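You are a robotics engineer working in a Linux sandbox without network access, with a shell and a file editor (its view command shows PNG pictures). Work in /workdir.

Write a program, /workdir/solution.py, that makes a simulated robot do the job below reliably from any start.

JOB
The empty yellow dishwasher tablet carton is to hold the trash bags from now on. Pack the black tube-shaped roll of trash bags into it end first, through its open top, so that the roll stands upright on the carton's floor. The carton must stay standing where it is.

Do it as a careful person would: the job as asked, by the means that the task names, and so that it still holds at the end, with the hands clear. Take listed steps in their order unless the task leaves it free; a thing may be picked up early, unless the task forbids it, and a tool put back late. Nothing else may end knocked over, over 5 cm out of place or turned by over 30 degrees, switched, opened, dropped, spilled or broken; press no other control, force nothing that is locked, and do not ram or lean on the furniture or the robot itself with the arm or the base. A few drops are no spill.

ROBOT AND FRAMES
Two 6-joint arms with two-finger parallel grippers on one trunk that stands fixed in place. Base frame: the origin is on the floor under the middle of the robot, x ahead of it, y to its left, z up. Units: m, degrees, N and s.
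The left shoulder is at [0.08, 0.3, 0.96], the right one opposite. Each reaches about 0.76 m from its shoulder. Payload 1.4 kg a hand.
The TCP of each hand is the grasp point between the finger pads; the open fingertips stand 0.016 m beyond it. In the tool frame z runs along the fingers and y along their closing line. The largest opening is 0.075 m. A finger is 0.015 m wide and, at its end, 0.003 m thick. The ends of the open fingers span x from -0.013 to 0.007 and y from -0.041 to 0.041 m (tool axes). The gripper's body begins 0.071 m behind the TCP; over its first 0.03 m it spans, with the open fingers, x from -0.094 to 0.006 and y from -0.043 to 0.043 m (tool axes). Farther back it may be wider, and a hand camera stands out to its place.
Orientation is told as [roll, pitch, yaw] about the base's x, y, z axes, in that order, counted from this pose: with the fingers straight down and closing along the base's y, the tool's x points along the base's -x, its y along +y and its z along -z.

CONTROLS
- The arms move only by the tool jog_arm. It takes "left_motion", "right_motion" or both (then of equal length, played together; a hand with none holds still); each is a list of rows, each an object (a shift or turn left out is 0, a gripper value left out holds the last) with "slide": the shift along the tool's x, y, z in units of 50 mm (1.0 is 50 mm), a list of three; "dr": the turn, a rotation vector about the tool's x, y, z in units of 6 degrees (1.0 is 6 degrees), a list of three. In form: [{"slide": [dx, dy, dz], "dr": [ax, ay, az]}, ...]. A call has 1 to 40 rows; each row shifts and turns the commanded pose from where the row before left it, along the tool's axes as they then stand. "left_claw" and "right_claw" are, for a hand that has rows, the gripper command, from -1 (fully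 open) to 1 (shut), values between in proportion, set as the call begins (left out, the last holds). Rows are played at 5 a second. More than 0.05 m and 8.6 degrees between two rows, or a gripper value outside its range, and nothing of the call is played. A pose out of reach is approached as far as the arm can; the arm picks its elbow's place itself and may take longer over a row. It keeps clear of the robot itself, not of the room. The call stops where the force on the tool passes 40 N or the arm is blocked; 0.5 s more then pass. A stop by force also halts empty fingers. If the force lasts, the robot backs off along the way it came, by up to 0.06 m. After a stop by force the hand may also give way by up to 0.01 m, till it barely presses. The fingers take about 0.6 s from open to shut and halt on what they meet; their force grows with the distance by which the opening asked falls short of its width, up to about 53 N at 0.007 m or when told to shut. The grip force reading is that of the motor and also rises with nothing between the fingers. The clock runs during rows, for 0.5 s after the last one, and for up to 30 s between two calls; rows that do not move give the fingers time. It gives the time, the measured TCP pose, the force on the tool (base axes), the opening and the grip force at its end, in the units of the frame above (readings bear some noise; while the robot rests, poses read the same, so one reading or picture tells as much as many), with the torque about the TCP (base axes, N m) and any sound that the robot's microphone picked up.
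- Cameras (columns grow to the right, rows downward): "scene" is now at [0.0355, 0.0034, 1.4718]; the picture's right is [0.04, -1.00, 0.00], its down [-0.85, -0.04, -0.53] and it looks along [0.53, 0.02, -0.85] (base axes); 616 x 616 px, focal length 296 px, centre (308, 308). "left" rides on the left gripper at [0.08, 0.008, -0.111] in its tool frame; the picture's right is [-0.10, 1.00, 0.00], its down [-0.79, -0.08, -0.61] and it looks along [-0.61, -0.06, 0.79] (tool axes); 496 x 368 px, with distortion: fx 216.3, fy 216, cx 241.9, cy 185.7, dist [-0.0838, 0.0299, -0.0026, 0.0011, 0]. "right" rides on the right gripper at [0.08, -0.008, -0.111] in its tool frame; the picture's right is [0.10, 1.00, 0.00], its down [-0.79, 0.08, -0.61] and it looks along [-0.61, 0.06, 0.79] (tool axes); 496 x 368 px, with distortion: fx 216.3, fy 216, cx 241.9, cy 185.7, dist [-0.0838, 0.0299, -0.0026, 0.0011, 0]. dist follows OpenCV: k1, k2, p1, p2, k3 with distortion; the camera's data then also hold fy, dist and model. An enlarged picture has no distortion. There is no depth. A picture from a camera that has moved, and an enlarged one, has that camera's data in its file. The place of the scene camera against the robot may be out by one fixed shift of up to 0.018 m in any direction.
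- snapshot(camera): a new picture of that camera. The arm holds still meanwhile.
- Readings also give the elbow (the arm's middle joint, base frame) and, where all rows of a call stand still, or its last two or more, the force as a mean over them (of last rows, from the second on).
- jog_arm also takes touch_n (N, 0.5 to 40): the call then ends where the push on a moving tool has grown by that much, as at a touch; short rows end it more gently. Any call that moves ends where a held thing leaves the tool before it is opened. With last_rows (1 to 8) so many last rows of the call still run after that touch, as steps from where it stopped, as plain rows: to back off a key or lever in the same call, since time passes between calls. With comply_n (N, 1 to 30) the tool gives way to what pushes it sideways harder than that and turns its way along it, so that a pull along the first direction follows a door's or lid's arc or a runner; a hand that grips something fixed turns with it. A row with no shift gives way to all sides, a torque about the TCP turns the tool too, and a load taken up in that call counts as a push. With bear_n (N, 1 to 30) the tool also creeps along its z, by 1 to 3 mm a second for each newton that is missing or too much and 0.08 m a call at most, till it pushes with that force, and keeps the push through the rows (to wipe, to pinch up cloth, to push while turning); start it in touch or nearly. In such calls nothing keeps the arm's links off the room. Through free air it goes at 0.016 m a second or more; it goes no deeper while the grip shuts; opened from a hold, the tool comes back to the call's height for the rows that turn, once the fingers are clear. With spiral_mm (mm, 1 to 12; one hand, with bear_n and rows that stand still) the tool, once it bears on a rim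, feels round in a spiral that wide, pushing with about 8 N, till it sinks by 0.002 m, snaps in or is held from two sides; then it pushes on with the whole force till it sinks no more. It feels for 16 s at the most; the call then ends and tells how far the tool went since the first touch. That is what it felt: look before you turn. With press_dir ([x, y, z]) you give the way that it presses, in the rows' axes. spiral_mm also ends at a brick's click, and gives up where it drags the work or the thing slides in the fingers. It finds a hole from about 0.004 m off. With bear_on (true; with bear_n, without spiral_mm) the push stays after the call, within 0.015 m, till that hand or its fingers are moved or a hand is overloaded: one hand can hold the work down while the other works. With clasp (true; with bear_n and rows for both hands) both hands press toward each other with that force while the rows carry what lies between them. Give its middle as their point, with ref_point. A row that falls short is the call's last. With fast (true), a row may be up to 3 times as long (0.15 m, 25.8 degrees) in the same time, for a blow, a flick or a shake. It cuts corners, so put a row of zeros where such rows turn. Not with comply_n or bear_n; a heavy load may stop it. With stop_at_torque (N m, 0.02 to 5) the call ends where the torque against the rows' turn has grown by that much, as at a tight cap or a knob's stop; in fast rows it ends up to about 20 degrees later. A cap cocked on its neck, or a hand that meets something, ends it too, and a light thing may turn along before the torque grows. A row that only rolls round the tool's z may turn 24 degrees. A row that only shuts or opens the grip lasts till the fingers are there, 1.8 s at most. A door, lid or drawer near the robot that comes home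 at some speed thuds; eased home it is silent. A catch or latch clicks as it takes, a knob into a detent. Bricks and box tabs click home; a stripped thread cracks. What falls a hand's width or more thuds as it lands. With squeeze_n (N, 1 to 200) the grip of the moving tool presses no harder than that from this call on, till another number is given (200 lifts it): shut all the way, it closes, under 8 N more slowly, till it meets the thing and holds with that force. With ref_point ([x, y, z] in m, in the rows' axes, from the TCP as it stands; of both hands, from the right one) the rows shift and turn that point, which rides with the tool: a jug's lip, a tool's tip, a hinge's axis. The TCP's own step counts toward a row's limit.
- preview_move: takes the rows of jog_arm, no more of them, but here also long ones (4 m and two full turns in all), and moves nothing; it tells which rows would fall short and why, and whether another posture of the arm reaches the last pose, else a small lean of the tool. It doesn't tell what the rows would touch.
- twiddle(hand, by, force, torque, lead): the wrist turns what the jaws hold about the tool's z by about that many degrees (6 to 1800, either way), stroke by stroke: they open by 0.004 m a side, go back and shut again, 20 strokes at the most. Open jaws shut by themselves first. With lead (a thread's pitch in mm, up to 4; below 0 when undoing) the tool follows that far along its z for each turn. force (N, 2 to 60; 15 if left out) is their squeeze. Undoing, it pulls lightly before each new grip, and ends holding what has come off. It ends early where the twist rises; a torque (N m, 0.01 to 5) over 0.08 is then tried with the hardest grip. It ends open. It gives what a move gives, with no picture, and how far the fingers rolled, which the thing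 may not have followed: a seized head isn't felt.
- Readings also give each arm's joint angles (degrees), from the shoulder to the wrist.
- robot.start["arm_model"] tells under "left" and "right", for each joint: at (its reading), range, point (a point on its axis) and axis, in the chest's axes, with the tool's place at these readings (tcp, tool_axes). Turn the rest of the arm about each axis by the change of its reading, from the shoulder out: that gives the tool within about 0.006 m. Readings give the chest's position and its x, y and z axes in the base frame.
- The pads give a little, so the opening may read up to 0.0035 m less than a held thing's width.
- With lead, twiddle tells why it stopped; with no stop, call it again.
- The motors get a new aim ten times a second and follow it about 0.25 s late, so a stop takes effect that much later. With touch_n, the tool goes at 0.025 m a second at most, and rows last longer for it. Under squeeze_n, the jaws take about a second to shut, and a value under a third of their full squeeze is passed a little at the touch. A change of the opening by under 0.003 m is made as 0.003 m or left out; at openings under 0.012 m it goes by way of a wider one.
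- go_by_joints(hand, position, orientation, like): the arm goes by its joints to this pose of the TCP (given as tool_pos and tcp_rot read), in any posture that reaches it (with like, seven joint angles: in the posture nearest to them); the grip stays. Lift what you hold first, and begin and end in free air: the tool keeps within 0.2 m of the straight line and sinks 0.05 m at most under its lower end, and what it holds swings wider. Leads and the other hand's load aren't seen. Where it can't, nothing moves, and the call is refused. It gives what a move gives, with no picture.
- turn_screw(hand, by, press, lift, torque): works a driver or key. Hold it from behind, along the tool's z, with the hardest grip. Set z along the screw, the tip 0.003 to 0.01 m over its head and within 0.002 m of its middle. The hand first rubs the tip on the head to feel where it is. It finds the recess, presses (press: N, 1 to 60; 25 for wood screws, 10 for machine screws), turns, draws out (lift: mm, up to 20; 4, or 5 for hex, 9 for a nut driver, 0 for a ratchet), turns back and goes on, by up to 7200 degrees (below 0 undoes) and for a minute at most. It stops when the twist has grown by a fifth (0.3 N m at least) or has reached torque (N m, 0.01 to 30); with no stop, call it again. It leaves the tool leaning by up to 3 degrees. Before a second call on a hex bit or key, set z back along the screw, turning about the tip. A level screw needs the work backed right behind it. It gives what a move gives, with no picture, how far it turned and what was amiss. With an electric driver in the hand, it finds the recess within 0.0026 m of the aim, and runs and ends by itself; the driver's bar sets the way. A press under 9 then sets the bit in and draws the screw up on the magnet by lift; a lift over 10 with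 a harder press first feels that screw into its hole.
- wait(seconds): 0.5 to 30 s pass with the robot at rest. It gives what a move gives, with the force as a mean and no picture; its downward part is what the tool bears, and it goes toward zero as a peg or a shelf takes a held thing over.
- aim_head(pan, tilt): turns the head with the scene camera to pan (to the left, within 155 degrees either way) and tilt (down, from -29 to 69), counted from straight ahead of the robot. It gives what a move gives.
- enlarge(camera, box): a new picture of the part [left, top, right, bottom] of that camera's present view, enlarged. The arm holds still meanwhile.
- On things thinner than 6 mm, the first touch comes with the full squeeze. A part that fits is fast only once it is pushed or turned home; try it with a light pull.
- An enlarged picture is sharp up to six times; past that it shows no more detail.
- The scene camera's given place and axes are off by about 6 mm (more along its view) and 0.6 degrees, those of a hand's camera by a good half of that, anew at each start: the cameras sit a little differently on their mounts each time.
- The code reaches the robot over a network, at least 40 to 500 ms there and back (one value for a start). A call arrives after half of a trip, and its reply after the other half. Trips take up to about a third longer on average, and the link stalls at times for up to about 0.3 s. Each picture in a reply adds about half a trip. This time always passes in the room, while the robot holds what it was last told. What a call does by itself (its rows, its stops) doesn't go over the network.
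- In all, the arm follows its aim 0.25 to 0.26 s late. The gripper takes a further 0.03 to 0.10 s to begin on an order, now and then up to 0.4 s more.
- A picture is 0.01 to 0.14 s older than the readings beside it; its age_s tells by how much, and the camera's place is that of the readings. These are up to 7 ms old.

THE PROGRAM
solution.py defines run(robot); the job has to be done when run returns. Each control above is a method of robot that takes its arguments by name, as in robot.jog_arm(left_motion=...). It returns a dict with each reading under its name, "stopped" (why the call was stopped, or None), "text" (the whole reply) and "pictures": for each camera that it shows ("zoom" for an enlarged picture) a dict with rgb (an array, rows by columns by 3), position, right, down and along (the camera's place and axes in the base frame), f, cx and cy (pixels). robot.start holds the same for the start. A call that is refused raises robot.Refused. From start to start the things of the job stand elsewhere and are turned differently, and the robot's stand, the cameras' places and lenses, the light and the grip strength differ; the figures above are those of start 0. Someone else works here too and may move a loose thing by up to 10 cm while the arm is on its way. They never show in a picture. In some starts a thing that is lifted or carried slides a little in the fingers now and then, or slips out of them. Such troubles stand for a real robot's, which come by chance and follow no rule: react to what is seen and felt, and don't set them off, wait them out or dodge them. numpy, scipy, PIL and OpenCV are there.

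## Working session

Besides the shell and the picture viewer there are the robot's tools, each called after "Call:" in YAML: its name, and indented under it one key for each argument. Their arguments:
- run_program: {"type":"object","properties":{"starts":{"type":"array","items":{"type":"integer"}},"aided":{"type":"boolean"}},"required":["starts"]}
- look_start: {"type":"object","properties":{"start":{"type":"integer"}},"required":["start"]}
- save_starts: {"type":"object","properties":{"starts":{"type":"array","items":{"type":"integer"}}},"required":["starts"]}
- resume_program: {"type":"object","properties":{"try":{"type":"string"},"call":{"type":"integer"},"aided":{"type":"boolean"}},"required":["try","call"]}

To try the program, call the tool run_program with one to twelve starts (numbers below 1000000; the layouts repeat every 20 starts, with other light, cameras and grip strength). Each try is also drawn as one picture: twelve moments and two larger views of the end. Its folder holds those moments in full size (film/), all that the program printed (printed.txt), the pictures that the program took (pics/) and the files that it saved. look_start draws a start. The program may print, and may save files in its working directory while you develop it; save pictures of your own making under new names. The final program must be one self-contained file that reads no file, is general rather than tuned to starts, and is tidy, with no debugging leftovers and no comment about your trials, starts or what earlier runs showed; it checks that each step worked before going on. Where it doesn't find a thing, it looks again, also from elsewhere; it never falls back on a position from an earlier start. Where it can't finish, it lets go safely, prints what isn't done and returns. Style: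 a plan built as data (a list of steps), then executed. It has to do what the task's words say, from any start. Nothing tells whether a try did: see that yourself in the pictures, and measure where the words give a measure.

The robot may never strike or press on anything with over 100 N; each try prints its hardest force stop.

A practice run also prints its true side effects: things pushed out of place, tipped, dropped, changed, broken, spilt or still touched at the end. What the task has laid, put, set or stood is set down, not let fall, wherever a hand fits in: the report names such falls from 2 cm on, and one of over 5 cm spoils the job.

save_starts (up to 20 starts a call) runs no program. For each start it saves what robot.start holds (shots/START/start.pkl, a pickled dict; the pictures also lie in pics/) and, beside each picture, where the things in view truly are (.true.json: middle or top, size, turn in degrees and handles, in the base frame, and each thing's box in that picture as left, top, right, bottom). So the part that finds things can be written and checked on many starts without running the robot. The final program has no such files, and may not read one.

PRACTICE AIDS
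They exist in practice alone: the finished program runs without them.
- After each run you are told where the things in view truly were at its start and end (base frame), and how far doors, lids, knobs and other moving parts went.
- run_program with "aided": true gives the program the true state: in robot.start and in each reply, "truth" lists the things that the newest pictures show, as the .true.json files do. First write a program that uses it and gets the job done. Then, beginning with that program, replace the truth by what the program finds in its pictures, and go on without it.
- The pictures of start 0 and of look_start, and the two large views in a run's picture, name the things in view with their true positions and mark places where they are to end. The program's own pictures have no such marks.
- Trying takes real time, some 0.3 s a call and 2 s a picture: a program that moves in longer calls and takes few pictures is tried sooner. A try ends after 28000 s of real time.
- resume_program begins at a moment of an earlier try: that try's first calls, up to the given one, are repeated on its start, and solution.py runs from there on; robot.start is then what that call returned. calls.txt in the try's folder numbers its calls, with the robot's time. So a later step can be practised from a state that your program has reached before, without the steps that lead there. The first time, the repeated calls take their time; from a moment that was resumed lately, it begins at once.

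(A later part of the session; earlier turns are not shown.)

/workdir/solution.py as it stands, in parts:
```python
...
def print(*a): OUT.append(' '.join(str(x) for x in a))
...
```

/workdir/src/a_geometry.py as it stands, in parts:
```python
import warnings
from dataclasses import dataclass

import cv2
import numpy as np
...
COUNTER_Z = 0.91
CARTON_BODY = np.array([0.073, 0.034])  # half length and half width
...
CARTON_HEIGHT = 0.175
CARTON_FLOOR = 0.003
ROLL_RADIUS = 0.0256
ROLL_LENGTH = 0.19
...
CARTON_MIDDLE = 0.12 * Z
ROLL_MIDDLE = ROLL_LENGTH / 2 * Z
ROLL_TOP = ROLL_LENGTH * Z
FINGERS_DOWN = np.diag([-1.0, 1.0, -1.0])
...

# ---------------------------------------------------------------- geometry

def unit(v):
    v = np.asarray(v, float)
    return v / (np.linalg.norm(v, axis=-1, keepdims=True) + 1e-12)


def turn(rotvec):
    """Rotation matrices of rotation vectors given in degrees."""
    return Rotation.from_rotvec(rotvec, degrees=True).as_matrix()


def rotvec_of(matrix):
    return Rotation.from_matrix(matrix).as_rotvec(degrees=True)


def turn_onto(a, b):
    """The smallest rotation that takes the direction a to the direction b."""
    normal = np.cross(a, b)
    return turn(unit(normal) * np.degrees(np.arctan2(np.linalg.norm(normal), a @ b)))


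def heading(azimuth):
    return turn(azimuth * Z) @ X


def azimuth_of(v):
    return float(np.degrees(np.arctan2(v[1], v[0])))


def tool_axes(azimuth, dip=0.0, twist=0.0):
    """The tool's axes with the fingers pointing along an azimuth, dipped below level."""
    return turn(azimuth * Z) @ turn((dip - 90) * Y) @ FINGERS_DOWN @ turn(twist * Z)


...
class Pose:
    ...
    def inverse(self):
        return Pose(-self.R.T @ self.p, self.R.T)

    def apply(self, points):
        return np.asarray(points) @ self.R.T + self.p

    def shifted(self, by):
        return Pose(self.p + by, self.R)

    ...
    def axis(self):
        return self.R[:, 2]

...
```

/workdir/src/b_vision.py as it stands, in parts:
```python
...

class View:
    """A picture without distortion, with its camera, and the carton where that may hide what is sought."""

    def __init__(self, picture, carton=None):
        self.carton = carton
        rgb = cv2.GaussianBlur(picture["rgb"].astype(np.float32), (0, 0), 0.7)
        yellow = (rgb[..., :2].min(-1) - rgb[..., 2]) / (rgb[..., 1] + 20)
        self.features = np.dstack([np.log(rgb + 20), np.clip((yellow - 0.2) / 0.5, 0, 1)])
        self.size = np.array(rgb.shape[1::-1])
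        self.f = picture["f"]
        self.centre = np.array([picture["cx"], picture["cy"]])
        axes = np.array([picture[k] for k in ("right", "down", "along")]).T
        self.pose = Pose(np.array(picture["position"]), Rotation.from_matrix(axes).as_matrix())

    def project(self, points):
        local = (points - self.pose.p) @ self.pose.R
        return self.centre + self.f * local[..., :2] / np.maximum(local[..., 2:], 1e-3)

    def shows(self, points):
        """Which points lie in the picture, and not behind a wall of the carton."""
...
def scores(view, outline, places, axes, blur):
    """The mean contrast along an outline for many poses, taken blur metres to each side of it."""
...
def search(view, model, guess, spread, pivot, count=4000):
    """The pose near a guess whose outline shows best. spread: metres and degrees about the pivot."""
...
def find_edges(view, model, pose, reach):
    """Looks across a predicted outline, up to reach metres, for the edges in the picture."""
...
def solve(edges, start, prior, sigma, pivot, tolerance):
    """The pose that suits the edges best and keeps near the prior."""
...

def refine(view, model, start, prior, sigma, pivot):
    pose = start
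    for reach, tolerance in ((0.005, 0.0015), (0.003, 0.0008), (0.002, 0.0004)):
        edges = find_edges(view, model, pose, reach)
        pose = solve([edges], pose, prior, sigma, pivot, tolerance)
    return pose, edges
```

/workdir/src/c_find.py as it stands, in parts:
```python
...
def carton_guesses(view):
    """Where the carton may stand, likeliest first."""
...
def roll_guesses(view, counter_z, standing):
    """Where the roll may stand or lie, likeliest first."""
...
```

```bash
cd /workdir && python - <<'EOF'
s=open('src/b_vision.py').read()
s=s.replace('''    def __init__(self, picture, carton=None):
        self.carton = carton
''','''    def __init__(self, picture, pose, carton=None):
        self.pose, self.carton = pose, carton
''')
old=s[s.index('        axes = np.array([picture[k]'):s.index("    def project(self")]
s=s.replace(old,"\n")
s=s.replace('''class View:''','''def camera_pose(picture):
    axes = np.array([picture[k] for k in ("right", "down", "along")]).T
    return Pose(np.array(picture["position"]), Rotation.from_matrix(axes).as_matrix())


class View:''')
old=s[s.index("def refine("):]
new='''def refine(views, model, start, prior, sigma, pivot):
    """Fits a pose to the edges in some views. Gives it with the support that each view lends it."""
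    pose = start
    for reach, tolerance in ((0.005, 0.0015), (0.003, 0.0008), (0.002, 0.0004)):
        edges = [find_edges(view, model, pose, reach) for view in views]
        pose = solve(edges, pose, prior, np.array(sigma), pivot, tolerance)
    return pose, [e.support(pose) for e in edges]


def locate(view, model, guess, spread, pivot, count=4000):
    """Searches near a guess and fits what it finds. Gives the pose, its contrast and its support."""
    start, _ = search(view, model, guess, np.array(spread), pivot, count)
    pose, (support,) = refine([view], model, start, guess, np.array(spread) + 1e-4, pivot)
    score = scores(view, model(pose.inverse().apply(view.pose.p)), pose.p[None], pose.R[None], 0.0015)[0]
    return pose, score, support
'''
s=s.replace(old,new)
open('src/b_vision.py','w').write(s)
EOF
cat > src/d_robot.py <<'EOF'


# ---------------------------------------------------------------- the robot

class Setback(Exception):
    """A step did not work out."""


def require(condition, complaint):
    if not condition:
        raise Setback(complaint)


class Arm:
    """One arm. Its pose is the reading, corrected by what the cameras have shown."""

    def __init__(self, robot, side):
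        self.robot, self.side = robot, side
        self.sign = 1 if side == "left" else -1
        model = robot.start["arm_model"][side]
        chest = Pose(np.array(robot.start["chest position"]), np.array(robot.start["chest axes"]).T)
        moving = [k for k, (low, high) in enumerate(model["range"]) if high > low]
        self.zero, self.limits, points, axes = (np.array(model[k])[moving] for k in ("at", "range", "point", "axis"))
        self.joint_points, self.joint_axes = chest.apply(points), unit(axes @ chest.R.T)
        self.zero_tool = chest @ Pose(np.array(model["tcp"]), np.array(model["tool_axes"]).T)
        self.base = self.joint_points[0] * [1, 1, 0]
        self.offset, self.skew = np.zeros(3), np.eye(3)
        self.read(robot.start)
        self.aim = self.reading

    def read(self, reply):
        with warnings.catch_warnings():
            warnings.simplefilter("ignore")
            axes = Rotation.from_euler("xyz", reply[self.side + "_tcp_rot"], degrees=True).as_matrix()
        self.reading = Pose(np.array(reply[self.side + "_tool_pos"]), axes @ FINGERS_DOWN)
        self.gap = reply[self.side + "_finger_gap"]

    def corrected(self, reading):
        return Pose(reading.p + self.offset, reading.R @ self.skew)

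    def uncorrected(self, pose):
        return Pose(pose.p - self.offset, pose.R @ self.skew.T)

    @property
    def pose(self):
        return self.corrected(self.reading)

    def correct(self, pose):
        """Takes note that the tool truly is at this pose."""
        self.offset, self.skew = pose.p - self.reading.p, self.reading.R.T @ pose.R

    def bearing(self, point):
        return azimuth_of(point - self.base)

    def reaches(self, pose, margin=4):
        """Whether joint angles that keep a margin from their limits give this pose."""
        wanted = self.uncorrected(pose)

        def miss(angles):
            tool = self.zero_tool
            for point, axes in zip(self.joint_points[::-1], turn(self.joint_axes * (angles - self.zero)[:, None])[::-1]):
                tool = Pose(point - axes @ point, axes) @ tool
            return np.r_[tool.p - wanted.p, 0.003 * rotvec_of(tool.R @ wanted.R.T)]

        seed = [-np.clip(self.bearing(wanted.p), -90, 90), 0, 90, 0, 90, 0]
        fit = least_squares(miss, seed, bounds=(self.limits + [margin, -margin]).T, max_nfev=40)
        return np.linalg.norm(fit.fun) < 0.001

    def play(self, rows, **options):
        for first in range(0, len(rows), 40):
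            reply = self.robot.jog_arm(**{self.side + "_motion": rows[first:first + 40]}, **options)
            self.read(reply)
            if reply["stopped"]:
                self.aim = self.reading
                raise Setback(f"the {self.side} arm was stopped: {reply['stopped']}")

    def move(self, *poses, step=0.025):
        """Goes through poses in straight lines, allowing for the present lag behind the command."""
        lag = self.reading.inverse() @ self.aim
        rows = []
        for pose in poses:
            aim = self.uncorrected(pose) @ lag
            shift, rotvec = aim.p - self.aim.p, rotvec_of(self.aim.R.T @ aim.R)
            count = int(max(np.linalg.norm(shift) / step, np.linalg.norm(rotvec) / 6)) + 1
            for _ in range(count):
                rows.append({"slide": (self.aim.R.T @ shift / count / 0.05).tolist(), "dr": (rotvec / count / 6).tolist()})
                self.aim = Pose(self.aim.p + shift / count, self.aim.R @ turn(rotvec / count))
        self.play(rows + [STILL])
        trace(self.side, "move", self.pose.p * 1000, "err", (self.pose.p - pose.p) * 1000, rotvec_of(pose.R.T @ self.pose.R), "lag", (self.reading.p - self.aim.p) * 1000, self.gap * 1000)  #DEV

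    def settle(self, pose, within=0.0015, step=0.015, tries=4):
        """Goes to a pose, and again while sag and friction leave the tool off it."""
        for _ in range(tries):
            self.move(pose, step=step)
            if np.linalg.norm(self.pose.p - pose.p) < within and np.linalg.norm(rotvec_of(pose.R.T @ self.pose.R)) < 1:
                return

    def set_claw(self, claw):
        self.play([STILL] * 5, **{self.side + "_claw": claw})


class HeadCamera:
    def __init__(self, robot):
        self.robot = robot
        self.fix = Pose(np.zeros(3), np.eye(3))
        self.overview = None

    def look(self, carton=None):
        picture = self.robot.snapshot(camera="scene")["pictures"]["scene"]
        self.overview = View(picture, self.fix @ camera_pose(picture), carton)
        return self.overview

    def close_up(self, points, carton=None):
        pixels = self.overview.project(points)
        middle, half = (pixels.min(0) + pixels.max(0)) / 2, max(np.ptp(pixels, axis=0).max() / 2 + 12, 52)
        box = np.clip([middle - half, middle + half], 0, self.overview.size)
        require(np.ptp(box, axis=0).min() > 20, "the head camera is turned away")
        picture = self.robot.enlarge(camera="scene", box=box.astype(int).ravel().tolist())["pictures"]["zoom"]
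        return View(picture, self.fix @ camera_pose(picture), carton)


class HandCamera:
    def __init__(self, robot, arm):
        self.robot, self.arm = robot, arm
        picture = robot.start["pictures"][arm.side]
        self.whole = View(picture, arm.reading.inverse() @ camera_pose(picture))
        self.fix = np.zeros(3)

    @property
    def mount(self):
        return self.whole.pose.shifted(self.fix)

    def enlarge(self, box, carton=None):
        picture = self.robot.enlarge(camera=self.arm.side, box=box)["pictures"]["zoom"]
        self.arm.reading = camera_pose(picture) @ self.whole.pose.inverse()
        return View(picture, self.arm.pose @ self.mount, carton)

    def close_up(self, points, carton=None):
        pixels = self.whole.project(self.arm.pose.inverse().apply(points))
        box = np.clip([pixels.min(0) - 15, pixels.max(0) + 15], 0, self.whole.size)
        require(np.ptp(box, axis=0).min() > 20, f"the {self.arm.side} camera is turned away")
        return self.enlarge(box.astype(int).ravel().tolist(), carton)

    def between_fingers(self, carton=None):
        return self.enlarge(FINGER_BOX, carton)

    def calibrate(self):
        """Finds from the open fingers where the camera sits on the hand."""
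        view = self.between_fingers()
        fingers, score, support = locate(view, finger_outline, self.arm.pose, [0.009] * 3 + [0] * 3, np.zeros(3), 1500)
        trace("fingers", self.arm.pose.inverse().apply(fingers.p) * 1000, score, support); keep("fingers", view, finger_outline, fingers)  #DEV
        if support > 0.7:
            self.fix = self.fix - self.arm.pose.inverse().apply(fingers.p)
        return support > 0.7
EOF
cat > src/e_job.py <<'EOF'


# ---------------------------------------------------------------- the job

def corners(pose, half, low, high):
    return pose.apply([[a * half[0], b * half[1], z] for a in (-1, 1) for b in (-1, 1) for z in (low, high)])


def carton_corners(carton):
    return corners(carton, CARTON_BODY, 0, CARTON_HEIGHT)


def roll_corners(roll, high=ROLL_LENGTH):
    return corners(roll, [ROLL_RADIUS] * 2, 0, high)


def clearance(points, carton):
    """How near points come to the carton, seen from above."""
    beyond = np.abs(carton.inverse().apply(points)[..., :2]) - CARTON_BODY
    return (np.linalg.norm(np.maximum(beyond, 0), axis=-1) + np.minimum(beyond.max(-1), 0)).min()


def side_grasp(top, azimuth):
    """The level tool that holds an upright roll with its top there."""
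    axes = tool_axes(azimuth)
    return Pose(top - axes @ TOP_IN_HAND, axes)


def backed(pose, distance):
    return pose.shifted(-distance * pose.axis)


def at_height(pose, z):
    return Pose(np.r_[pose.p[:2], z], pose.R)


class Job:
    def __init__(self, robot):
        self.robot = robot
        self.arms = [Arm(robot, side) for side in ("left", "right")]
        self.eyes = {arm: HandCamera(robot, arm) for arm in self.arms}
        self.head = HeadCamera(robot)
        self.worker, self.watcher = self.arms
        self.calibrated = set()
        self.carton = self.roll = self.grip = None

    # ------------------------------------------------------------ looking

    def head_poses(self):
        """Turns the head to one way of looking after another."""
        for pan, tilt in HEAD_POSES:
            self.robot.aim_head(pan=pan, tilt=tilt)
            yield

    def sight_carton(self):
        for guess in carton_guesses(self.head.look()):
            view = self.head.close_up(carton_corners(guess))
            seen, score, support = locate(view, carton_outline, guess, [0.03, 0.03, 0.02, 0.7, 0.7, 20], CARTON_MIDDLE, 8000)
            trace("carton", seen.p * 1000, seen.tilt, score, support); keep("carton", view, carton_outline, seen)  #DEV
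            if score > 0.35 and support > 0.65:
                self.carton = Pose(np.r_[seen.p[:2], COUNTER_Z], turn(azimuth_of(seen.R[:, 0]) * Z))
                self.head.fix = self.carton @ seen.inverse() @ self.head.fix
                return True
        return False

    def sight_roll(self):
        overview = self.head.look(self.carton)
        for guess in roll_guesses(overview, COUNTER_Z, True):
            view = self.head.close_up(roll_corners(guess), self.carton)
            seen, score, support = locate(view, roll_outline, guess, [0.02, 0.02, 0.002, 0.5, 0.5, 0], ROLL_MIDDLE)
            trace("roll", seen.p * 1000, seen.tilt, score, support); keep("roll", view, roll_outline, seen); judge(self, seen)  #DEV
            if score > 0.25 and support > 0.5:
                self.roll = Pose(np.r_[seen.p[:2], COUNTER_Z], np.eye(3))
                return True
        return False

    def check_carton(self, view):
        """Follows the carton in a view of the head camera."""
        seen, (support,) = refine([view], carton_outline, self.carton, self.carton, PLANAR, CARTON_MIDDLE)
        if support < 0.55:
            seen, _, support = locate(view, carton_outline, self.carton, [0.03, 0.03, 0, 0, 0, 15], CARTON_MIDDLE)
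        trace("  carton moved", (seen.p - self.carton.p) * 1000, support); keep("track", view, carton_outline, seen)  #DEV
        require(support > 0.45, "the carton is no longer where it was")
        self.carton = seen

    def sight_roll_ahead(self, spread):
        """Finds the standing roll with the working hand's camera, and from it how the hand is turned."""
        arm = self.worker
        view = self.eyes[arm].between_fingers(self.carton)
        model = partial(roll_outline, low=0.07)
        seen, score, support = locate(view, model, self.roll, [spread] * 3 + [7, 7, 0], ROLL_TOP)
        trace("ahead", arm.pose.inverse().apply(seen.apply(ROLL_TOP)) * 1000, (seen.apply(ROLL_TOP) - self.roll.apply(ROLL_TOP)) * 1000, rotvec_of(seen.R), score, support); keep("ahead", view, model, seen)  #DEV
        require(score > 0.3 and support > 0.5, "the roll is not ahead of the fingers")
        level = turn_onto(seen.axis, Z)
        arm.correct(Pose(self.roll.apply(ROLL_TOP) + level @ (arm.pose.p - seen.apply(ROLL_TOP)), level @ arm.pose.R))

    def sight_grip(self):
        """Checks that the roll is in the fingers, and finds how it sits there."""
        arm = self.worker
        require(arm.gap > 0.04, "the roll has left the fingers")
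        view = self.eyes[arm].between_fingers()
        model = partial(roll_outline, low=0.07)
        seen, score, support = locate(view, model, arm.pose @ self.grip, [0.005, 0.005, 0.015, 4, 4, 0], ROLL_TOP)
        g = arm.pose.inverse() @ seen; trace("  grip", g.apply(ROLL_TOP) * 1000, np.degrees(g.axis[1:]), score, support); keep("grip", view, model, seen)  #DEV
        if score > 0.3 and support > 0.5:
            self.grip = arm.pose.inverse() @ seen

    def watch(self, points):
        """A view from the watching hand, placed by the carton in it."""
        eye = self.eyes[self.watcher]
        view = eye.close_up(np.r_[carton_corners(self.carton), points])
        spread = [0.05, 0.05, 0.05, 7, 7, 9]
        seen, (support,) = refine([view], carton_outline, self.carton, self.carton, spread, CARTON_MIDDLE)
        if support < 0.75:
            seen, _, support = locate(view, carton_outline, self.carton, spread, CARTON_MIDDLE, 12000)
        trace("  watch", (seen.apply(CARTON_MIDDLE) - self.carton.apply(CARTON_MIDDLE)) * 1000, rotvec_of(seen.R @ self.carton.R.T), support); keep("watch", view, carton_outline, seen)  #DEV
        require(support > 0.55, "the watching hand does not see the carton")
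        self.watcher.correct(self.carton @ seen.inverse() @ self.watcher.pose)
        view.pose, view.carton = self.watcher.pose @ eye.mount, self.carton
        return view

    def sight_held_roll(self, spread):
        """Finds the held roll from above and from the side. Gives its pose in the carton's frame."""
        arm = self.worker
        self.sight_grip()
        guess = arm.pose @ self.grip
        above = self.head.close_up(np.r_[carton_corners(self.carton), roll_corners(guess, 0.12)])
        self.check_carton(above)
        above.carton = self.carton
        beside = self.watch(roll_corners(guess))
        model = partial(roll_outline, high=0.165)
        sigma = [spread] * 3 + [300 * spread] * 2 + [1e-4]
        first, score, support = locate(beside, model, guess, sigma, ROLL_MIDDLE)
        seen, supports = refine([beside, above], model, first, guess, sigma, ROLL_MIDDLE)
        r = self.carton.inverse() @ seen; trace("held", r.p * 1000, np.degrees(r.axis[:2]), "surprise", (seen.p - guess.p) * 1000, "first", (first.p - seen.p) * 1000, score, support, supports); keep("beside", beside, model, seen); keep("above", above, model, seen); judge(self, seen)  #DEV
        require(score > 0.05 and supports[0] > 0.4, "the held roll cannot be made out")
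        arm.correct(seen @ self.grip.inverse())
        return self.carton.inverse() @ seen

    # ------------------------------------------------------------ planning

    def choose_heading(self, arm):
        """The direction in which an arm can come at the standing roll, clear of the carton."""
        top = self.roll.apply(ROLL_TOP)
        options = []
        for swing in range(-60, 61, 5):
            azimuth = arm.bearing(top) + swing
            room = clearance(side_grasp(top, azimuth).apply(HAND_FOOTPRINT), self.carton)
            if room > 0.006:
                options.append((abs(swing) * 1e-4 - min(room, 0.03), azimuth))
        for _, azimuth in sorted(options):
            grasp = side_grasp(top, azimuth)
            if all(map(arm.reaches, (grasp, backed(grasp, STAND_OFFS[1]), at_height(grasp, CARRY_Z)))):
                return azimuth
        return None

    def choose_spot(self, arm):
        """Where in the carton an arm can put the roll: near the middle, a little to its own side."""
        length = self.carton.R[:, 0]
        toward = -length @ heading(arm.bearing(self.carton.p))
        for along in (0.015 * toward, 0.03 * np.sign(toward)):
            spot = self.carton.p + along * length
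            if arm.reaches(Pose(np.r_[spot[:2], CARRY_Z], tool_axes(arm.bearing(spot)))):
                return along
        return None

    def watch_poses(self):
        """Poses from which the other hand sees the carton at a wide angle to the head's view."""
        arm, mount = self.watcher, self.eyes[self.watcher].mount
        for angle in (75, 60, 45, 30):
            azimuth = azimuth_of(self.carton.p - self.head.overview.pose.p) - arm.sign * angle
            axes = tool_axes(azimuth + arm.sign * 17, 8, arm.sign * 90)
            camera = np.r_[self.carton.p[:2], WATCH_Z] - WATCH_DISTANCE * heading(azimuth)
            pose = Pose(camera - axes @ mount.p, axes)
            if arm.reaches(pose, 14):
                yield pose

    def holding(self, height):
        """The tool's pose with the roll upright over its spot, its foot that high in the carton's frame."""
        foot = self.carton.apply([self.along, 0, height])
        axes = tool_axes(self.worker.bearing(foot))
        axes = turn_onto(axes @ self.grip.axis, Z) @ axes
        return Pose(foot - axes @ self.grip.p, axes)

    # ------------------------------------------------------------ steps

    def rest_pose(self, arm, z):
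        return Pose(arm.base + REST_RADIUS * X + z * Z, tool_axes(0))

    def raise_hands(self):
        for arm in self.arms:
            if arm.pose.axis[2] < -0.7:
                near = arm.pose.shifted(-0.015 * heading(arm.bearing(arm.pose.p)))
                arm.move(near.shifted(0.02 * Z * (near.p[2] < 0.98)), at_height(near, max(near.p[2], 1.0)))
            arm.move(self.rest_pose(arm, 1.12), step=0.03)

    def find_carton(self):
        require(any(self.sight_carton() for _ in self.head_poses()), "the carton is not to be seen standing")

    def find_roll(self):
        require(self.sight_roll() or any(self.sight_roll() for _ in self.head_poses()), "the roll is not to be seen")

    def choose_hands(self):
        for arm in self.arms:
            self.azimuth, self.along = self.choose_heading(arm), self.choose_spot(arm)
            trace("hands", arm.side, self.azimuth, self.along)  #DEV
            if self.azimuth is not None and self.along is not None:
                self.worker, self.watcher = arm, self.arms[arm is self.arms[0]]
                return
        raise Setback("neither arm reaches both the roll and the carton")

    def post_watcher(self):
        for pose in self.watch_poses():
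            self.watcher.move(pose, step=0.03)
            self.watch(carton_corners(self.carton) + 0.04 * Z)
            return
        raise Setback("no view of the carton from the side")

    def approach(self):
        arm = self.worker
        grasp = side_grasp(self.roll.apply(ROLL_TOP), self.azimuth)
        stand_offs = [d for d in STAND_OFFS if arm.reaches(backed(grasp, d))]
        first = backed(grasp, stand_offs[0])
        arm.move(at_height(arm.pose, TRAVEL_Z), at_height(first, TRAVEL_Z), step=0.03)
        before = self.roll
        require(self.sight_roll() and np.linalg.norm(self.roll.p - before.p) < 0.01, "the roll has been moved")
        for k, distance in enumerate(stand_offs):
            arm.settle(backed(grasp, distance), within=0.006 if distance else 0.002, step=0.02 if distance else 0.01)
            if arm not in self.calibrated and self.eyes[arm].calibrate():
                self.calibrated.add(arm)
            self.sight_roll_ahead(0.015 if k else 0.035)
        for _ in range(3):
            miss = grasp.inverse() @ arm.pose
            if np.abs(miss.p).max() < 0.0025 and np.abs(rotvec_of(miss.R)).max() < 1.5:
                break
            arm.settle(grasp, step=0.008)
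            self.sight_roll_ahead(0.01)

    def take_hold(self):
        arm = self.worker
        self.grip = arm.pose.inverse() @ self.roll
        arm.set_claw(1)
        require(0.044 < arm.gap < 0.058, "the fingers did not shut on the roll")
        self.sight_grip()

    def lift(self):
        arm = self.worker
        start = arm.pose
        sagging = Pose(start.p, start.R @ turn(-4 * Y))
        arm.move(sagging.shifted(0.03 * Z), at_height(sagging, CARRY_Z), step=0.02)
        arm.settle(at_height(start, CARRY_Z), within=0.008)
        self.sight_grip()

    def carry(self):
        self.check_carton(self.head.close_up(carton_corners(self.carton)))
        self.worker.settle(self.holding(CARTON_HEIGHT + 0.03), within=0.004, step=0.02)

    def line_up(self):
        self.sight_held_roll(0.025)
        for height in (0.02, 0.012, 0.01, 0.01, 0.01, 0.01):
            self.worker.settle(self.holding(CARTON_HEIGHT + height), step=0.008)
            roll = self.sight_held_roll(0.008)
            if height < 0.015 and abs(roll.p[1]) < 0.002 and abs(roll.p[0] - self.along) < 0.006 and roll.tilt < 2:
                return
        raise Setback("the roll does not come to rest over the opening")

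    def lower(self):
        arm = self.worker
        for height in (0.155, 0.11, 0.06):
            arm.settle(self.holding(height), within=0.003, step=0.008, tries=2)
            roll = self.sight_held_roll(0.006)
            require(roll.p[2] < height + 0.012, "the roll is caught on the carton")
        arm.settle(self.holding(0.03), within=0.003, step=0.008, tries=2)
        self.sight_grip()
        lowest = CARTON_HEIGHT + FINGER_UNDERSIDE + 0.001 - self.grip.inverse().p[2]
        for height in (0.01, 0.004, 0):
            arm.move(self.holding(max(lowest, CARTON_FLOOR) + height), step=0.004)
        self.head.close_up(carton_corners(self.carton)); judge(self, arm.pose @ self.grip); self.eyes[self.watcher].close_up(carton_corners(self.carton) + .03 * Z)  #DEV

    def let_go(self):
        arm = self.worker
        self.roll, self.grip = arm.pose @ self.grip, None
        arm.set_claw(-1)
        above = arm.pose.shifted(0.04 * Z)
        arm.move(above, backed(above, 0.12), step=0.02)

    def inspect(self):
        above = self.head.close_up(np.r_[carton_corners(self.carton), roll_corners(self.roll)])
        self.check_carton(above)
        above.carton = self.carton
        beside = self.watch(roll_corners(self.roll))
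        sigma = [0.012, 0.012, 0.012, 3, 3, 1e-4]
        guess = Pose(np.r_[self.roll.p[:2], COUNTER_Z + CARTON_FLOOR], np.eye(3))
        first, score, support = locate(beside, roll_outline, guess, sigma, ROLL_TOP)
        seen, supports = refine([beside, above], roll_outline, first, guess, sigma, ROLL_TOP)
        r = self.carton.inverse() @ seen; trace("end", r.p * 1000, np.degrees(r.axis[:2]), score, support, supports); keep("beside", beside, roll_outline, seen); keep("above", above, roll_outline, seen); judge(self, seen)  #DEV

    def withdraw(self):
        for arm in self.arms:
            arm.move(at_height(arm.pose, TRAVEL_Z), self.rest_pose(arm, TRAVEL_Z), step=0.03)


PLAN = [Job.raise_hands, Job.find_carton, Job.find_roll, Job.choose_hands, Job.post_watcher, Job.approach, Job.take_hold,
        Job.lift, Job.carry, Job.line_up, Job.lower, Job.let_go, Job.inspect, Job.withdraw]


def run(robot):
    job = Job(robot)
    for step in PLAN:
        trace("==", step.__name__)  #DEV
        try:
            step(job)
        except Setback as setback:
            print("Not done:", step.__name__, setback)
            robot.wait(seconds=2); job.head.look()  #DEV
            return
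EOF
python - <<'EOF'
g=open('/workdir/src/a_geometry.py').read()
g=g.replace("from dataclasses import dataclass\n","from dataclasses import dataclass\nfrom functools import partial\n")
g=g.replace('''

# ---------------------------------------------------------------- geometry''','''FINGER_BOX = [70, 5, 410, 257]  # the part of a hand camera's picture that holds the fingers and what is between them
FINGER_UNDERSIDE = 0.007
HAND_FOOTPRINT = np.array([[0, side * np.interp(z, [-0.06, 0.016], [0.065, 0.042]), z]
                           for z in np.arange(0.016, -0.3, -0.01) for side in (-1, 0, 1)])

# How the job is done.
TOP_IN_HAND = np.array([-0.015, 0, -0.002])  # the middle of the roll's top, in the tool frame
STAND_OFFS = (0.12, 0.055, 0)
REST_RADIUS = 0.26
TRAVEL_Z = 1.22
CARRY_Z = 1.29
WATCH_Z = 1.14
WATCH_DISTANCE = 0.28
HEAD_POSES = [(3, 46), (25, 40), (-20, 40), (3, 60)]
PLANAR = [0.03, 0.03, 1e-4, 0.01, 0.01, 10]  # how far a thing that stays on the counter may shift and turn
STILL = {"slide": [0, 0, 0]}


# ---------------------------------------------------------------- geometry''')
open('/workdir/src/a_geometry.py','w').write(g)
EOF
cat > dev/wrap.py <<'EOF'


import pickle, traceback, time as _time
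np.set_printoptions(precision=1, suppress=True, linewidth=200)
OUT, LOG, KEPT, TRUE, CLOCK = [], [], [], {}, [0]
def _fmt(x):
    if isinstance(x, (float, np.floating)): return f"{x:.2f}"
    if isinstance(x, list): return "[" + " ".join(map(_fmt, x)) + "]"
    return str(x)
def trace(*a): OUT.append(f"{len(LOG):3d} {CLOCK[0]:5.1f} " + " ".join(map(_fmt, a)))
def keep(tag, view, model, pose):
    o = model(pose.inverse().apply(view.pose.p)); P = pose.apply(o.points)
    KEPT.append(dict(tag=tag, call=view.call, pixels=view.project(P)[view.shows(P)], pose=(pose.p, pose.R), cam=(view.pose.p, view.pose.R),
                     carton=None if view.carton is None else (view.carton.p, view.carton.R)))
def judge(job, roll):
    a, b = TRUE.get("roll of trash bags"), TRUE.get("dishwasher tablet box")
    if a and b and job.carton is not None:
        yaw = b["yaw"] + 180 * round((azimuth_of(job.carton.R[:, 0]) - b["yaw"]) / 180)
        true = Pose(np.array([*b["centre"][:2], .91]), turn(yaw * Z)).inverse().apply(a["centre"])
        trace("      TRUE mid", true * 1000, "error", (job.carton.inverse().apply(roll.apply(ROLL_MIDDLE)) - true) * 1000, "tilt", a["tilt"], roll.tilt, "box", b["centre"], b["tilt"])
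_view_init = View.__init__
def _init(self, *a, **k):
    _view_init(self, *a, **k); self.call = len(LOG) - 1
View.__init__ = _init
class Proxy:
    def __init__(self, robot): self._r = robot; self.start = robot.start; self.Refused = robot.Refused
    def __getattr__(self, name):
        def call(**k):
            r = getattr(self._r, name)(**k)
            e = {x: v for x, v in r.items() if x != "pictures"}
            e["pictures"] = {n: {**p, "rgb": cv2.imencode(".png", p["rgb"])[1]} for n, p in (r.get("pictures") or {}).items()}
            LOG.append((name, k, e)); CLOCK[0] = r.get("time_s", CLOCK[0])
            t = r.get("truth") or []
            for x in (t["things"] if isinstance(t, dict) else t): TRUE[x["name"]] = x
            return r
        return call
_run = run
def run(robot):
    try: _run(Proxy(robot))
    except Exception: trace(traceback.format_exc()); print(traceback.format_exc()[-600:])
    finally:
        open("out.txt", "w").write("\n".join(OUT) + "\n"); pickle.dump((LOG, KEPT), open("dev.pkl", "wb"))
EOF
cat > build.sh <<'EOF'
#!/bin/bash
cd /workdir
if [ "$1" = final ]; then cat src/*.py | grep -v '#DEV$' > solution.py; else cat src/*.py dev/wrap.py > solution.py; fi
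python -c "import solution" && wc -l solution.py
EOF
chmod +x build.sh; ./build.sh; df -h /workdir | tail -1; du -sh runs
```

```text
916 solution.py
/dev/vda        252G  2.2G   79G   3% /
741M	runs
```

Call:
run_program:
  starts: [2,46]
  aided: true

```text
start 2: the program ran to its end; ended at 111 s after 77 calls; force stops 0; side effects: none; picture: runs/006_start2/film.png
truly, at the start (base frame, m): roll of trash bags middle [0.485, 0.121, 1.005], turned -49.0 degrees; tab box top [0.422, -0.085, 0.913], turned -47.0 degrees; dishwasher tablet box middle [0.422, -0.085, 0.997], turned -47.0 degrees; cutlery drawer middle [0.569, -0.147, 0.758], slid to 0.0 (shut 0.0, open 0.42); wide utensil drawer middle [0.565, 0.468, 0.756], slid to 0.0 (shut 0.0, open 0.42); mug middle [0.655, -0.34, 0.957], turned -130.0 degrees; tumbler middle [0.66, -0.135, 0.956], turned -90.0 degrees; side plate middle [0.713, 0.39, 0.92], turned -90.0 degrees; potato middle [0.685, 0.135, 0.939], turned -70.0 degrees; spoon middle [0.705, 0.247, 0.919], turned -10.0 degrees; mug middle [0.73, -0.22, 0.957], turned 140.0 degrees
truly, at the end (base frame, m): roll of trash bags middle [0.414, -0.085, 1.008], turned -73.0 degrees; tab box top [0.422, -0.085, 0.913], turned -46.0 degrees; dishwasher tablet box middle [0.422, -0.085, 0.997], turned -46.0 degrees; mug middle [0.655, -0.34, 0.957], turned -130.0 degrees
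truly, parts that move: cutlery drawer slides from 0 (shut) to 420 (open) mm: 0 at the start, 0 to 0 on the way, 0 at the end; wide utensil drawer slides from 0 (shut) to 420 (open) mm: 0 at the start, 0 to 0 on the way, 0 at the end

start 46: the program ran to its end; ended at 91 s after 81 calls; force stops 0; side effects: none; picture: runs/006_start46/film.png
truly, at the start (base frame, m): roll of trash bags middle [0.508, 0.3, 1.005], turned -47.0 degrees; tab box top [0.539, 0.057, 0.913], turned 80.0 degrees; dishwasher tablet box middle [0.539, 0.057, 0.997], turned 80.0 degrees; cutlery drawer middle [0.569, -0.097, 0.758], slid to 0.0 (shut 0.0, open 0.42); mug middle [0.655, -0.29, 0.957], turned -130.0 degrees; wide utensil drawer middle [0.565, 0.518, 0.756], slid to 0.0 (shut 0.0, open 0.42); potato middle [0.685, 0.185, 0.939], turned -70.0 degrees; tumbler middle [0.66, -0.085, 0.956], turned -90.0 degrees; cucumber end middle [0.675, 0.085, 0.933], turned -90.0 degrees; spoon middle [0.705, 0.297, 0.919], turned -10.0 degrees; side plate middle [0.713, 0.44, 0.92], turned -90.0 degrees
truly, at the end (base frame, m): roll of trash bags middle [0.542, 0.063, 1.008], turned -74.0 degrees; tab box top [0.539, 0.057, 0.913], turned 80.0 degrees; dishwasher tablet box middle [0.539, 0.057, 0.997], turned 80.0 degrees; mug middle [0.655, -0.29, 0.957], turned -130.0 degrees
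truly, parts that move: cutlery drawer slides from 0 (shut) to 420 (open) mm: 0 at the start, 0 to 0 on the way, 0 at the end; wide utensil drawer slides from 0 (shut) to 420 (open) mm: 0 at the start, 0 to 0 on the way, 0 at the end
```

```bash
cd /workdir && cat runs/006_start2/out.txt; cat > dev/kept.py <<'EOF'
import sys,pickle,cv2,numpy as np
from PIL import Image,ImageDraw
def load(run): return pickle.load(open(f'/workdir/runs/{run}/dev.pkl','rb'))
def picture(LOG,i):
    p=list(LOG[i][2]['pictures'].values())[0];return {**p,'rgb':cv2.imdecode(p['rgb'],1)}
def tile(LOG,k,size,name=''):
    im=picture(LOG,k['call'])['rgb'].copy()
    for p in k['pixels']: cv2.circle(im,(int(p[0]*4-2),int(p[1]*4-2)),6,(255,0,255),-1,shift=2)
    im=Image.fromarray(im);im.thumbnail((size,size),Image.LANCZOS);ImageDraw.Draw(im).text((3,3),f"{name} {k['call']+1} {k['tag']}",fill=(0,255,0));return im
def sheet(ims,cols,path='/tmp/a.png'):
    w=max(i.width for i in ims);h=max(i.height for i in ims)
    W=Image.new('RGB',(cols*w,h*((len(ims)+cols-1)//cols)))
    for k,i in enumerate(ims): W.paste(i,(k%cols*w,k//cols*h))
    W.save(path)
if __name__=='__main__':
    size,cols=int(sys.argv[1]),int(sys.argv[2]);ims=[]
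    for a in sys.argv[3:]:
        run,sel=a.split(':');sel=sel.split(',');LOG,KEPT=load(run)
        hit=[k for k in KEPT if k['tag'] in sel or str(k['call']+1) in sel]
        hit+=[dict(call=int(s)-1,pixels=[],tag='') for s in sel if s.isdigit() and not any(k['call']+1==int(s) for k in KEPT)]
        ims+=[tile(LOG,k,size,run) for k in hit]
    sheet(ims,cols)
EOF
python dev/kept.py 400 4 006_start2:beside,above
```

```text
  0   0.0 == raise_hands
  1   2.1 left move [291.9 303.3 996.2] err [-0.   1.  -3.8] [ 0.   0.6 -0.1] lag [-0.   1.  -3.8] 75.10
  2   6.3 left move [ 315.7  298.9 1120. ] err [-4.3 -1.1  0. ] [0.1 0.  0.1] lag [-0.5 -0.1  0. ] 75.10
  3   8.5 right move [ 291.2 -302.3  995.5] err [-0.5 -0.1 -4.5] [ 0.1  0.7 -0. ] lag [-0.5 -0.1 -4.5] 75.10
  4  12.8 right move [ 314.4 -299.7 1121.1] err [-5.6  0.3  1.1] [-0.1 -0.4 -0.2] lag [-1.1  0.2  0.6] 75.10
  4  12.8 == find_carton
  7  14.1 carton [429.4 -87.9 906. ] 0.46 0.70 0.93
  7  14.1 == find_roll
  9  14.1 roll [496.9 117.2 905.1] 0.75 0.59 0.69
  9  14.1       TRUE mid [-107.7  186.6   95. ] error [ 4.7  2.5 -4.9] tilt 0 0.75 box [0.42 -0.09 1.00] 0
  9  14.1 == choose_hands
  9  14.1 hands left -22.71 -0.01
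  9  14.1 == post_watcher
 10  22.2 right move [ 318.8 -201.6 1115.6] err [ 1.9 -0.4 -2.2] [0.1 0.1 0.2] lag [ 0.7 -0.7 -2.2] 75.10
 11  22.2   watch [-4.5  4.9  2.4] [-1.  -1.2 -0.6] 0.82
 11  22.2 == approach
 12  25.7 left move [ 387.9  162.8 1213.1] err [-0.2  0.1 -6.9] [-0.3  0.5 -0.2] lag [-0.7  0.2 -6.9] 75.10
 14  25.7 roll [497.  117.5 904.9] 0.72 0.60 0.70
 14  25.7       TRUE mid [-107.7  186.6   95. ] error [ 4.7  2.8 -5.1] tilt 0 0.72 box [0.42 -0.09 1.00] 0
 15  29.9 left move [ 387.8  162.1 1095.2] err [-0.3 -0.6 10.2] [ 0.1 -0.9 -0.2] lag [-0.9 -0.4  3.3] 75.10
 16  31.0 left move [ 388.8  162.1 1084.4] err [ 0.7 -0.6 -0.6] [ 0.2 -0.2  0.2] lag [-0.1 -1.1  2.7] 75.10
 17  31.0 fingers [ 1.3 -2.8  1.2] 0.65 0.96
 18  31.0 ahead [-21.5   4.6 107.2] [-8.6  7.4  6. ] [-4.3  5.8  0. ] 0.79 0.95
 19  34.0 left move [ 448.4  138.5 1081.6] err [ 0.4  0.9 -3.4] [ 0.  -0.3  0.8] lag [-0.4  0.  -0.8] 75.10
 20  34.0 ahead [-17.4  -2.2  56.1] [ 1.4 -2.3 -1.3] [-0.4 -3.6 -0. ] 0.73 0.90
 21  37.0 left move [ 498.3  116.8 1080.9] err [-0.4  0.4 -4.1] [ 0.1  1.1 -0.5] lag [-1.6  0.9 -5.6] 75.10
 22  38.1 left move [ 499.   116.1 1085.4] err [ 0.3 -0.3  0.4] [ 0.2  0.2 -0.1] lag [-1.2  0.6 -5.3] 75.10
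 23  38.1 ahead [-13.1  -2.7  -4.4] [-3.8 -1.8 -2.1] [-0.4  2.1  0. ] 0.76 0.94
 24  40.1 left move [ 501.5  115.  1084. ] err [ 2.7 -1.4 -1. ] [ 0.1 -0.4  0.6] lag [ 0.4 -0.4 -6.8] 75.10
 25  41.3 left move [ 499.6  116.8 1085.8] err [0.8 0.4 0.8] [-0.2 -0.3 -0.1] lag [ 1.1 -0.1 -6. ] 75.10
 26  41.3 ahead [-15.1   1.   -2. ] [0.2 0.9 0.5] [0.1 0.  0. ] 0.80 0.97
 26  41.3 == take_hold
 28  44.1   grip [-16.2   0.5  -1.5] [-0.4  0.1] 0.69 0.90
 28  44.1 == lift
 29  47.9 left move [ 499.6  115.5 1272.2] err [  1.3  -0.2 -17.8] [ 0.1  3.9 -0. ] lag [  1.8  -0.6 -25.2] 50.80
 30  49.3 left move [ 499.1  115.2 1289.6] err [ 0.8 -0.5 -0.4] [ 0.2  0.1 -0.1] lag [  2.6  -1.  -25.6] 50.80
 31  49.3   grip [-17.6  -0.2  -0.9] [-1.2 -1.4] 0.63 0.92
 31  49.3 == carry
 32  49.3   carton moved [ 0. -0.  0.] 0.93
 33  53.6 left move [ 421.1  -77.9 1287. ] err [ 1.8 -0.3 -0.4] [-0.6 -0.1 -0. ] lag [  2.6  -1.2 -26.7] 50.80
 33  53.6 == line_up
 34  53.6   grip [-21.    0.3   0.7] [-1.5 -5. ] 0.60 0.74
 35  53.6   carton moved [-0.1  0.  -0. ] 0.90
 36  53.6   watch [ 1.2  3.1 -0.9] [-0.7  1.2  0.3] 0.81
 36  53.6 held [-24.3  -4.2 199.8] [ 1.3 -0.2] surprise [-21.5  12.2  -8. ] first [-2.4 -4.1 -2.4] 0.69 0.68 [0.48 0.80]
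 36  53.6       TRUE mid [-20.4  -2.8 294. ] error [-1.7 -1.6  0.8] tilt 2 1.29 box [0.42 -0.09 1.00] 0
 37  57.2 left move [ 415.4  -77.3 1274.8] err [-1.2 -1.5  0.7] [0.  0.8 0.1] lag [  1.1  -2.3 -26.6] 50.80
 38  58.4 left move [ 419.   -78.2 1269.4] err [ 2.4 -2.4 -4.7] [ 0.   0.6 -0.1] lag [  3.7  -5.  -31.3] 50.80
 39  59.5 left move [ 419.3  -78.1 1270.2] err [ 2.7 -2.3 -3.9] [ 0.   0.2 -0. ] lag [  6.7  -7.4 -35.1] 50.80
 40  60.8 left move [ 415.6  -75.  1277. ] err [-1.   0.8  2.9] [ 0.1 -0.6  0. ] lag [  5.8  -6.7 -32.2] 50.80
 41  60.8   grip [-23.2   1.    2.2] [-1.5 -7. ] 0.64 0.71
 42  60.8   carton moved [ 0.  0. -0.] 0.90
 43  60.8   watch [-0.1 -0.1 -0.1] [-0.1 -0.1 -0. ] 0.84
 43  60.8 held [-15.3  -2.  196.4] [-0.3 -0.1] surprise [-7.4  4.  -3.4] first [-2.8 -4.4 -2.1] 0.68 0.69 [0.61 0.70]
 43  60.8       TRUE mid [-14.1  -0.5 291. ] error [-1.8 -1.7  0.4] tilt 1 0.36 box [0.42 -0.09 1.00] 0
 44  64.7 left move [ 414.6  -75.  1261.7] err [ 0.1 -0.5 -2.5] [-0.1  0.4  0.1] lag [  5.2  -6.  -35.2] 50.80
 45  65.9 left move [ 414.7  -75.  1261.7] err [ 0.2 -0.5 -2.5] [-0.1  0.4  0.1] lag [  5.5  -6.7 -37.6] 50.80
 46  67.2 left move [ 415.2  -74.2 1262.1] err [ 0.7  0.3 -2.1] [ 0.2  0.3 -0. ] lag [  6.3  -6.6 -39.7] 50.80
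 47  68.4 left move [ 414.2  -74.6 1264.3] err [-0.3 -0.1  0.1] [ 0.3 -0.  -0. ] lag [  6.2  -6.8 -39.6] 50.80
 48  68.4   grip [-23.1   0.4   1.7] [-1.8 -7.2] 0.66 0.80
 49  68.4   carton moved [ 0. -0. -0.] 0.91
 50  68.4   watch [ 0.  -0.3  0.2] [ 0.   0.1 -0. ] 0.79
 50  68.4 held [-16.1   0.3 186.9] [-0.2  0.2] surprise [0.1 0.5 0.4] first [-2.9 -3.9 -2.1] 0.65 0.68 [0.56 0.78]
 50  68.4       TRUE mid [-14.9   1.6 281. ] error [-1.6 -0.9  0.9] tilt 1 0.30 box [0.42 -0.09 1.00] 0
 50  68.4 == lower
 51  72.4 left move [ 415.   -73.8 1237.7] err [-0.1  0.7  5.4] [ 0.  -0.4 -0.1] lag [  5.4  -5.2 -34.7] 50.80
 52  73.6 left move [ 415.6  -74.2 1232.2] err [ 0.5  0.3 -0.1] [-0.1 -0.3 -0.1] lag [  5.8  -4.7 -34.8] 50.80
 53  73.6   grip [-23.2   0.4   1.8] [-1.8 -7.1] 0.66 0.80
 54  73.6   carton moved [-0. -0. -0.] 0.91
 55  73.6   watch [0.1 0.5 0. ] [-0.1  0.4  0.2] 0.74
 55  73.6 held [-15.9   0.8 154.5] [-0.1  0.3] surprise [-0.1  1.2 -0.1] first [-2.1 -3.5 -1.6] 0.49 0.70 [0.68 0.64]
 55  73.6       TRUE mid [-13.6   3.1 249. ] error [-2.6 -1.8  0.5] tilt 1 0.31 box [0.42 -0.09 1.00] 0
 56  78.6 left move [ 414.3  -73.8 1187.6] err [-0.7  0.7  0.4] [ 0.1  0.3 -0.1] lag [  4.3  -3.1 -34.8] 50.80
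 57  78.6   grip [-23.1   0.5   1.8] [-1.8 -7.1] 0.65 0.78
 58  78.6   carton moved [ 0. -0. -0.] 0.89
 59  78.6   watch [-0.7 -1.2 -0.4] [ 0.5 -1.  -0.1] 0.77
 59  78.6 held [-18.6   1.  109.6] [1.3 0.5] surprise [ 0.9  1.6 -0.3] first [ 0.6  2.9 -0.1] 0.39 0.92 [0.78 0.57]
 59  78.6       TRUE mid [-15.6   2.3 204. ] error [-0.7 -0.4  0.5] tilt 1 1.43 box [0.42 -0.09 1.00] 0
 60  83.0 left move [ 414.1  -74.4 1138.1] err [-0.9  0.1  0.9] [ 0.1  0.3 -0.1] lag [  3.3  -2.7 -34.3] 50.80
 61  83.0   grip [-16.3   0.2  -1.9] [-0.6 -0.2] 0.44 0.70
 62  83.0   carton moved [ 0.  0. -0.] 0.87
 63  83.0   watch [-0.3 -0.8  0.4] [ 0.2 -0.1 -0. ] 0.72
 63  83.0 held [-24.8  11.4  60. ] [ 2.1 -1.4] surprise [25.5 -2.6  4.4] first [-1.9 -4.1 -0.5] 0.27 0.94 [0.97 0.36]
 63  83.0       TRUE mid [-15.6   0.9 155. ] error [-5.8  8.2 -0.1] tilt 1 2.51 box [0.42 -0.09 1.00] 0
 64  87.5 left move [ 418.1  -74.1 1125.7] err [-1.9  4.5 12. ] [-0.4 -1.4  0.9] lag [  1.1   0.9 -22.7] 50.80
 65  88.9 left move [ 421.4  -77.3 1113.1] err [ 1.4  1.3 -0.6] [-0.4 -0.3  0.5] lag [  1.9   2.3 -23.2] 50.80
 66  88.9   grip [-19.    1.1  -0. ] [ 4.9 -1.5] 0.21 0.36
 67  91.2 left move [ 422.   -78.7 1103.9] err [ 2.  -0.1  0.9] [-0.4 -0.1  0.2] lag [  2.9   3.3 -23.1] 50.80
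 68  92.5 left move [ 421.3  -77.7 1099.8] err [1.3 0.9 2.8] [-0.2 -0.1  0.1] lag [  4.1   4.1 -20.3] 50.80
 69  93.9 left move [ 420.8  -77.5 1093.1] err [0.8 1.1 0.1] [-0.2 -0.1  0. ] lag [  4.9   5.2 -20.2] 50.80
 70  93.9       TRUE mid [-10.5  -5.1 104. ] error [-4.6  6.5  0.4] tilt 3 0.10 box [0.42 -0.09 1.00] 0
 71  93.9 == let_go
 73  99.9 left move [ 336.3    3.2 1151.3] err [-1.4 -4.2 13.5] [ 0.9 -2.7 -0.1] lag [ 2.4 -1.6  2.3] 74.80
 73  99.9 == inspect
 74  99.9   carton moved [-0.1  0.1  0. ] 0.69
 75  99.9   watch [ 0.6  0.9 -0.2] [-0.2  0.6  0.4] 0.76
 75  99.9 end [-10.4 -40.3   1.5] [-0.1  7.2] 0.12 0.33 [0.23 0.26]
 75  99.9       TRUE mid [-5.6 -5.8 98. ] error [ -5.1 -22.7  -2.2] tilt 1 7.19 box [0.42 -0.09 1.00] 0
 75  99.9 == withdraw
 76 105.6 left move [ 320.5  298.9 1215.7] err [ 0.5 -1.1 -4.3] [-0.3  0.5 -0.3] lag [ 3.5 -0.4 -2.2] 74.80
 77 110.8 right move [ 321.5 -299.1 1217.9] err [ 1.5  0.9 -2.1] [-0.4 -0.3 -0.3] lag [ 0.9  0.8 -1.3] 75.10
```

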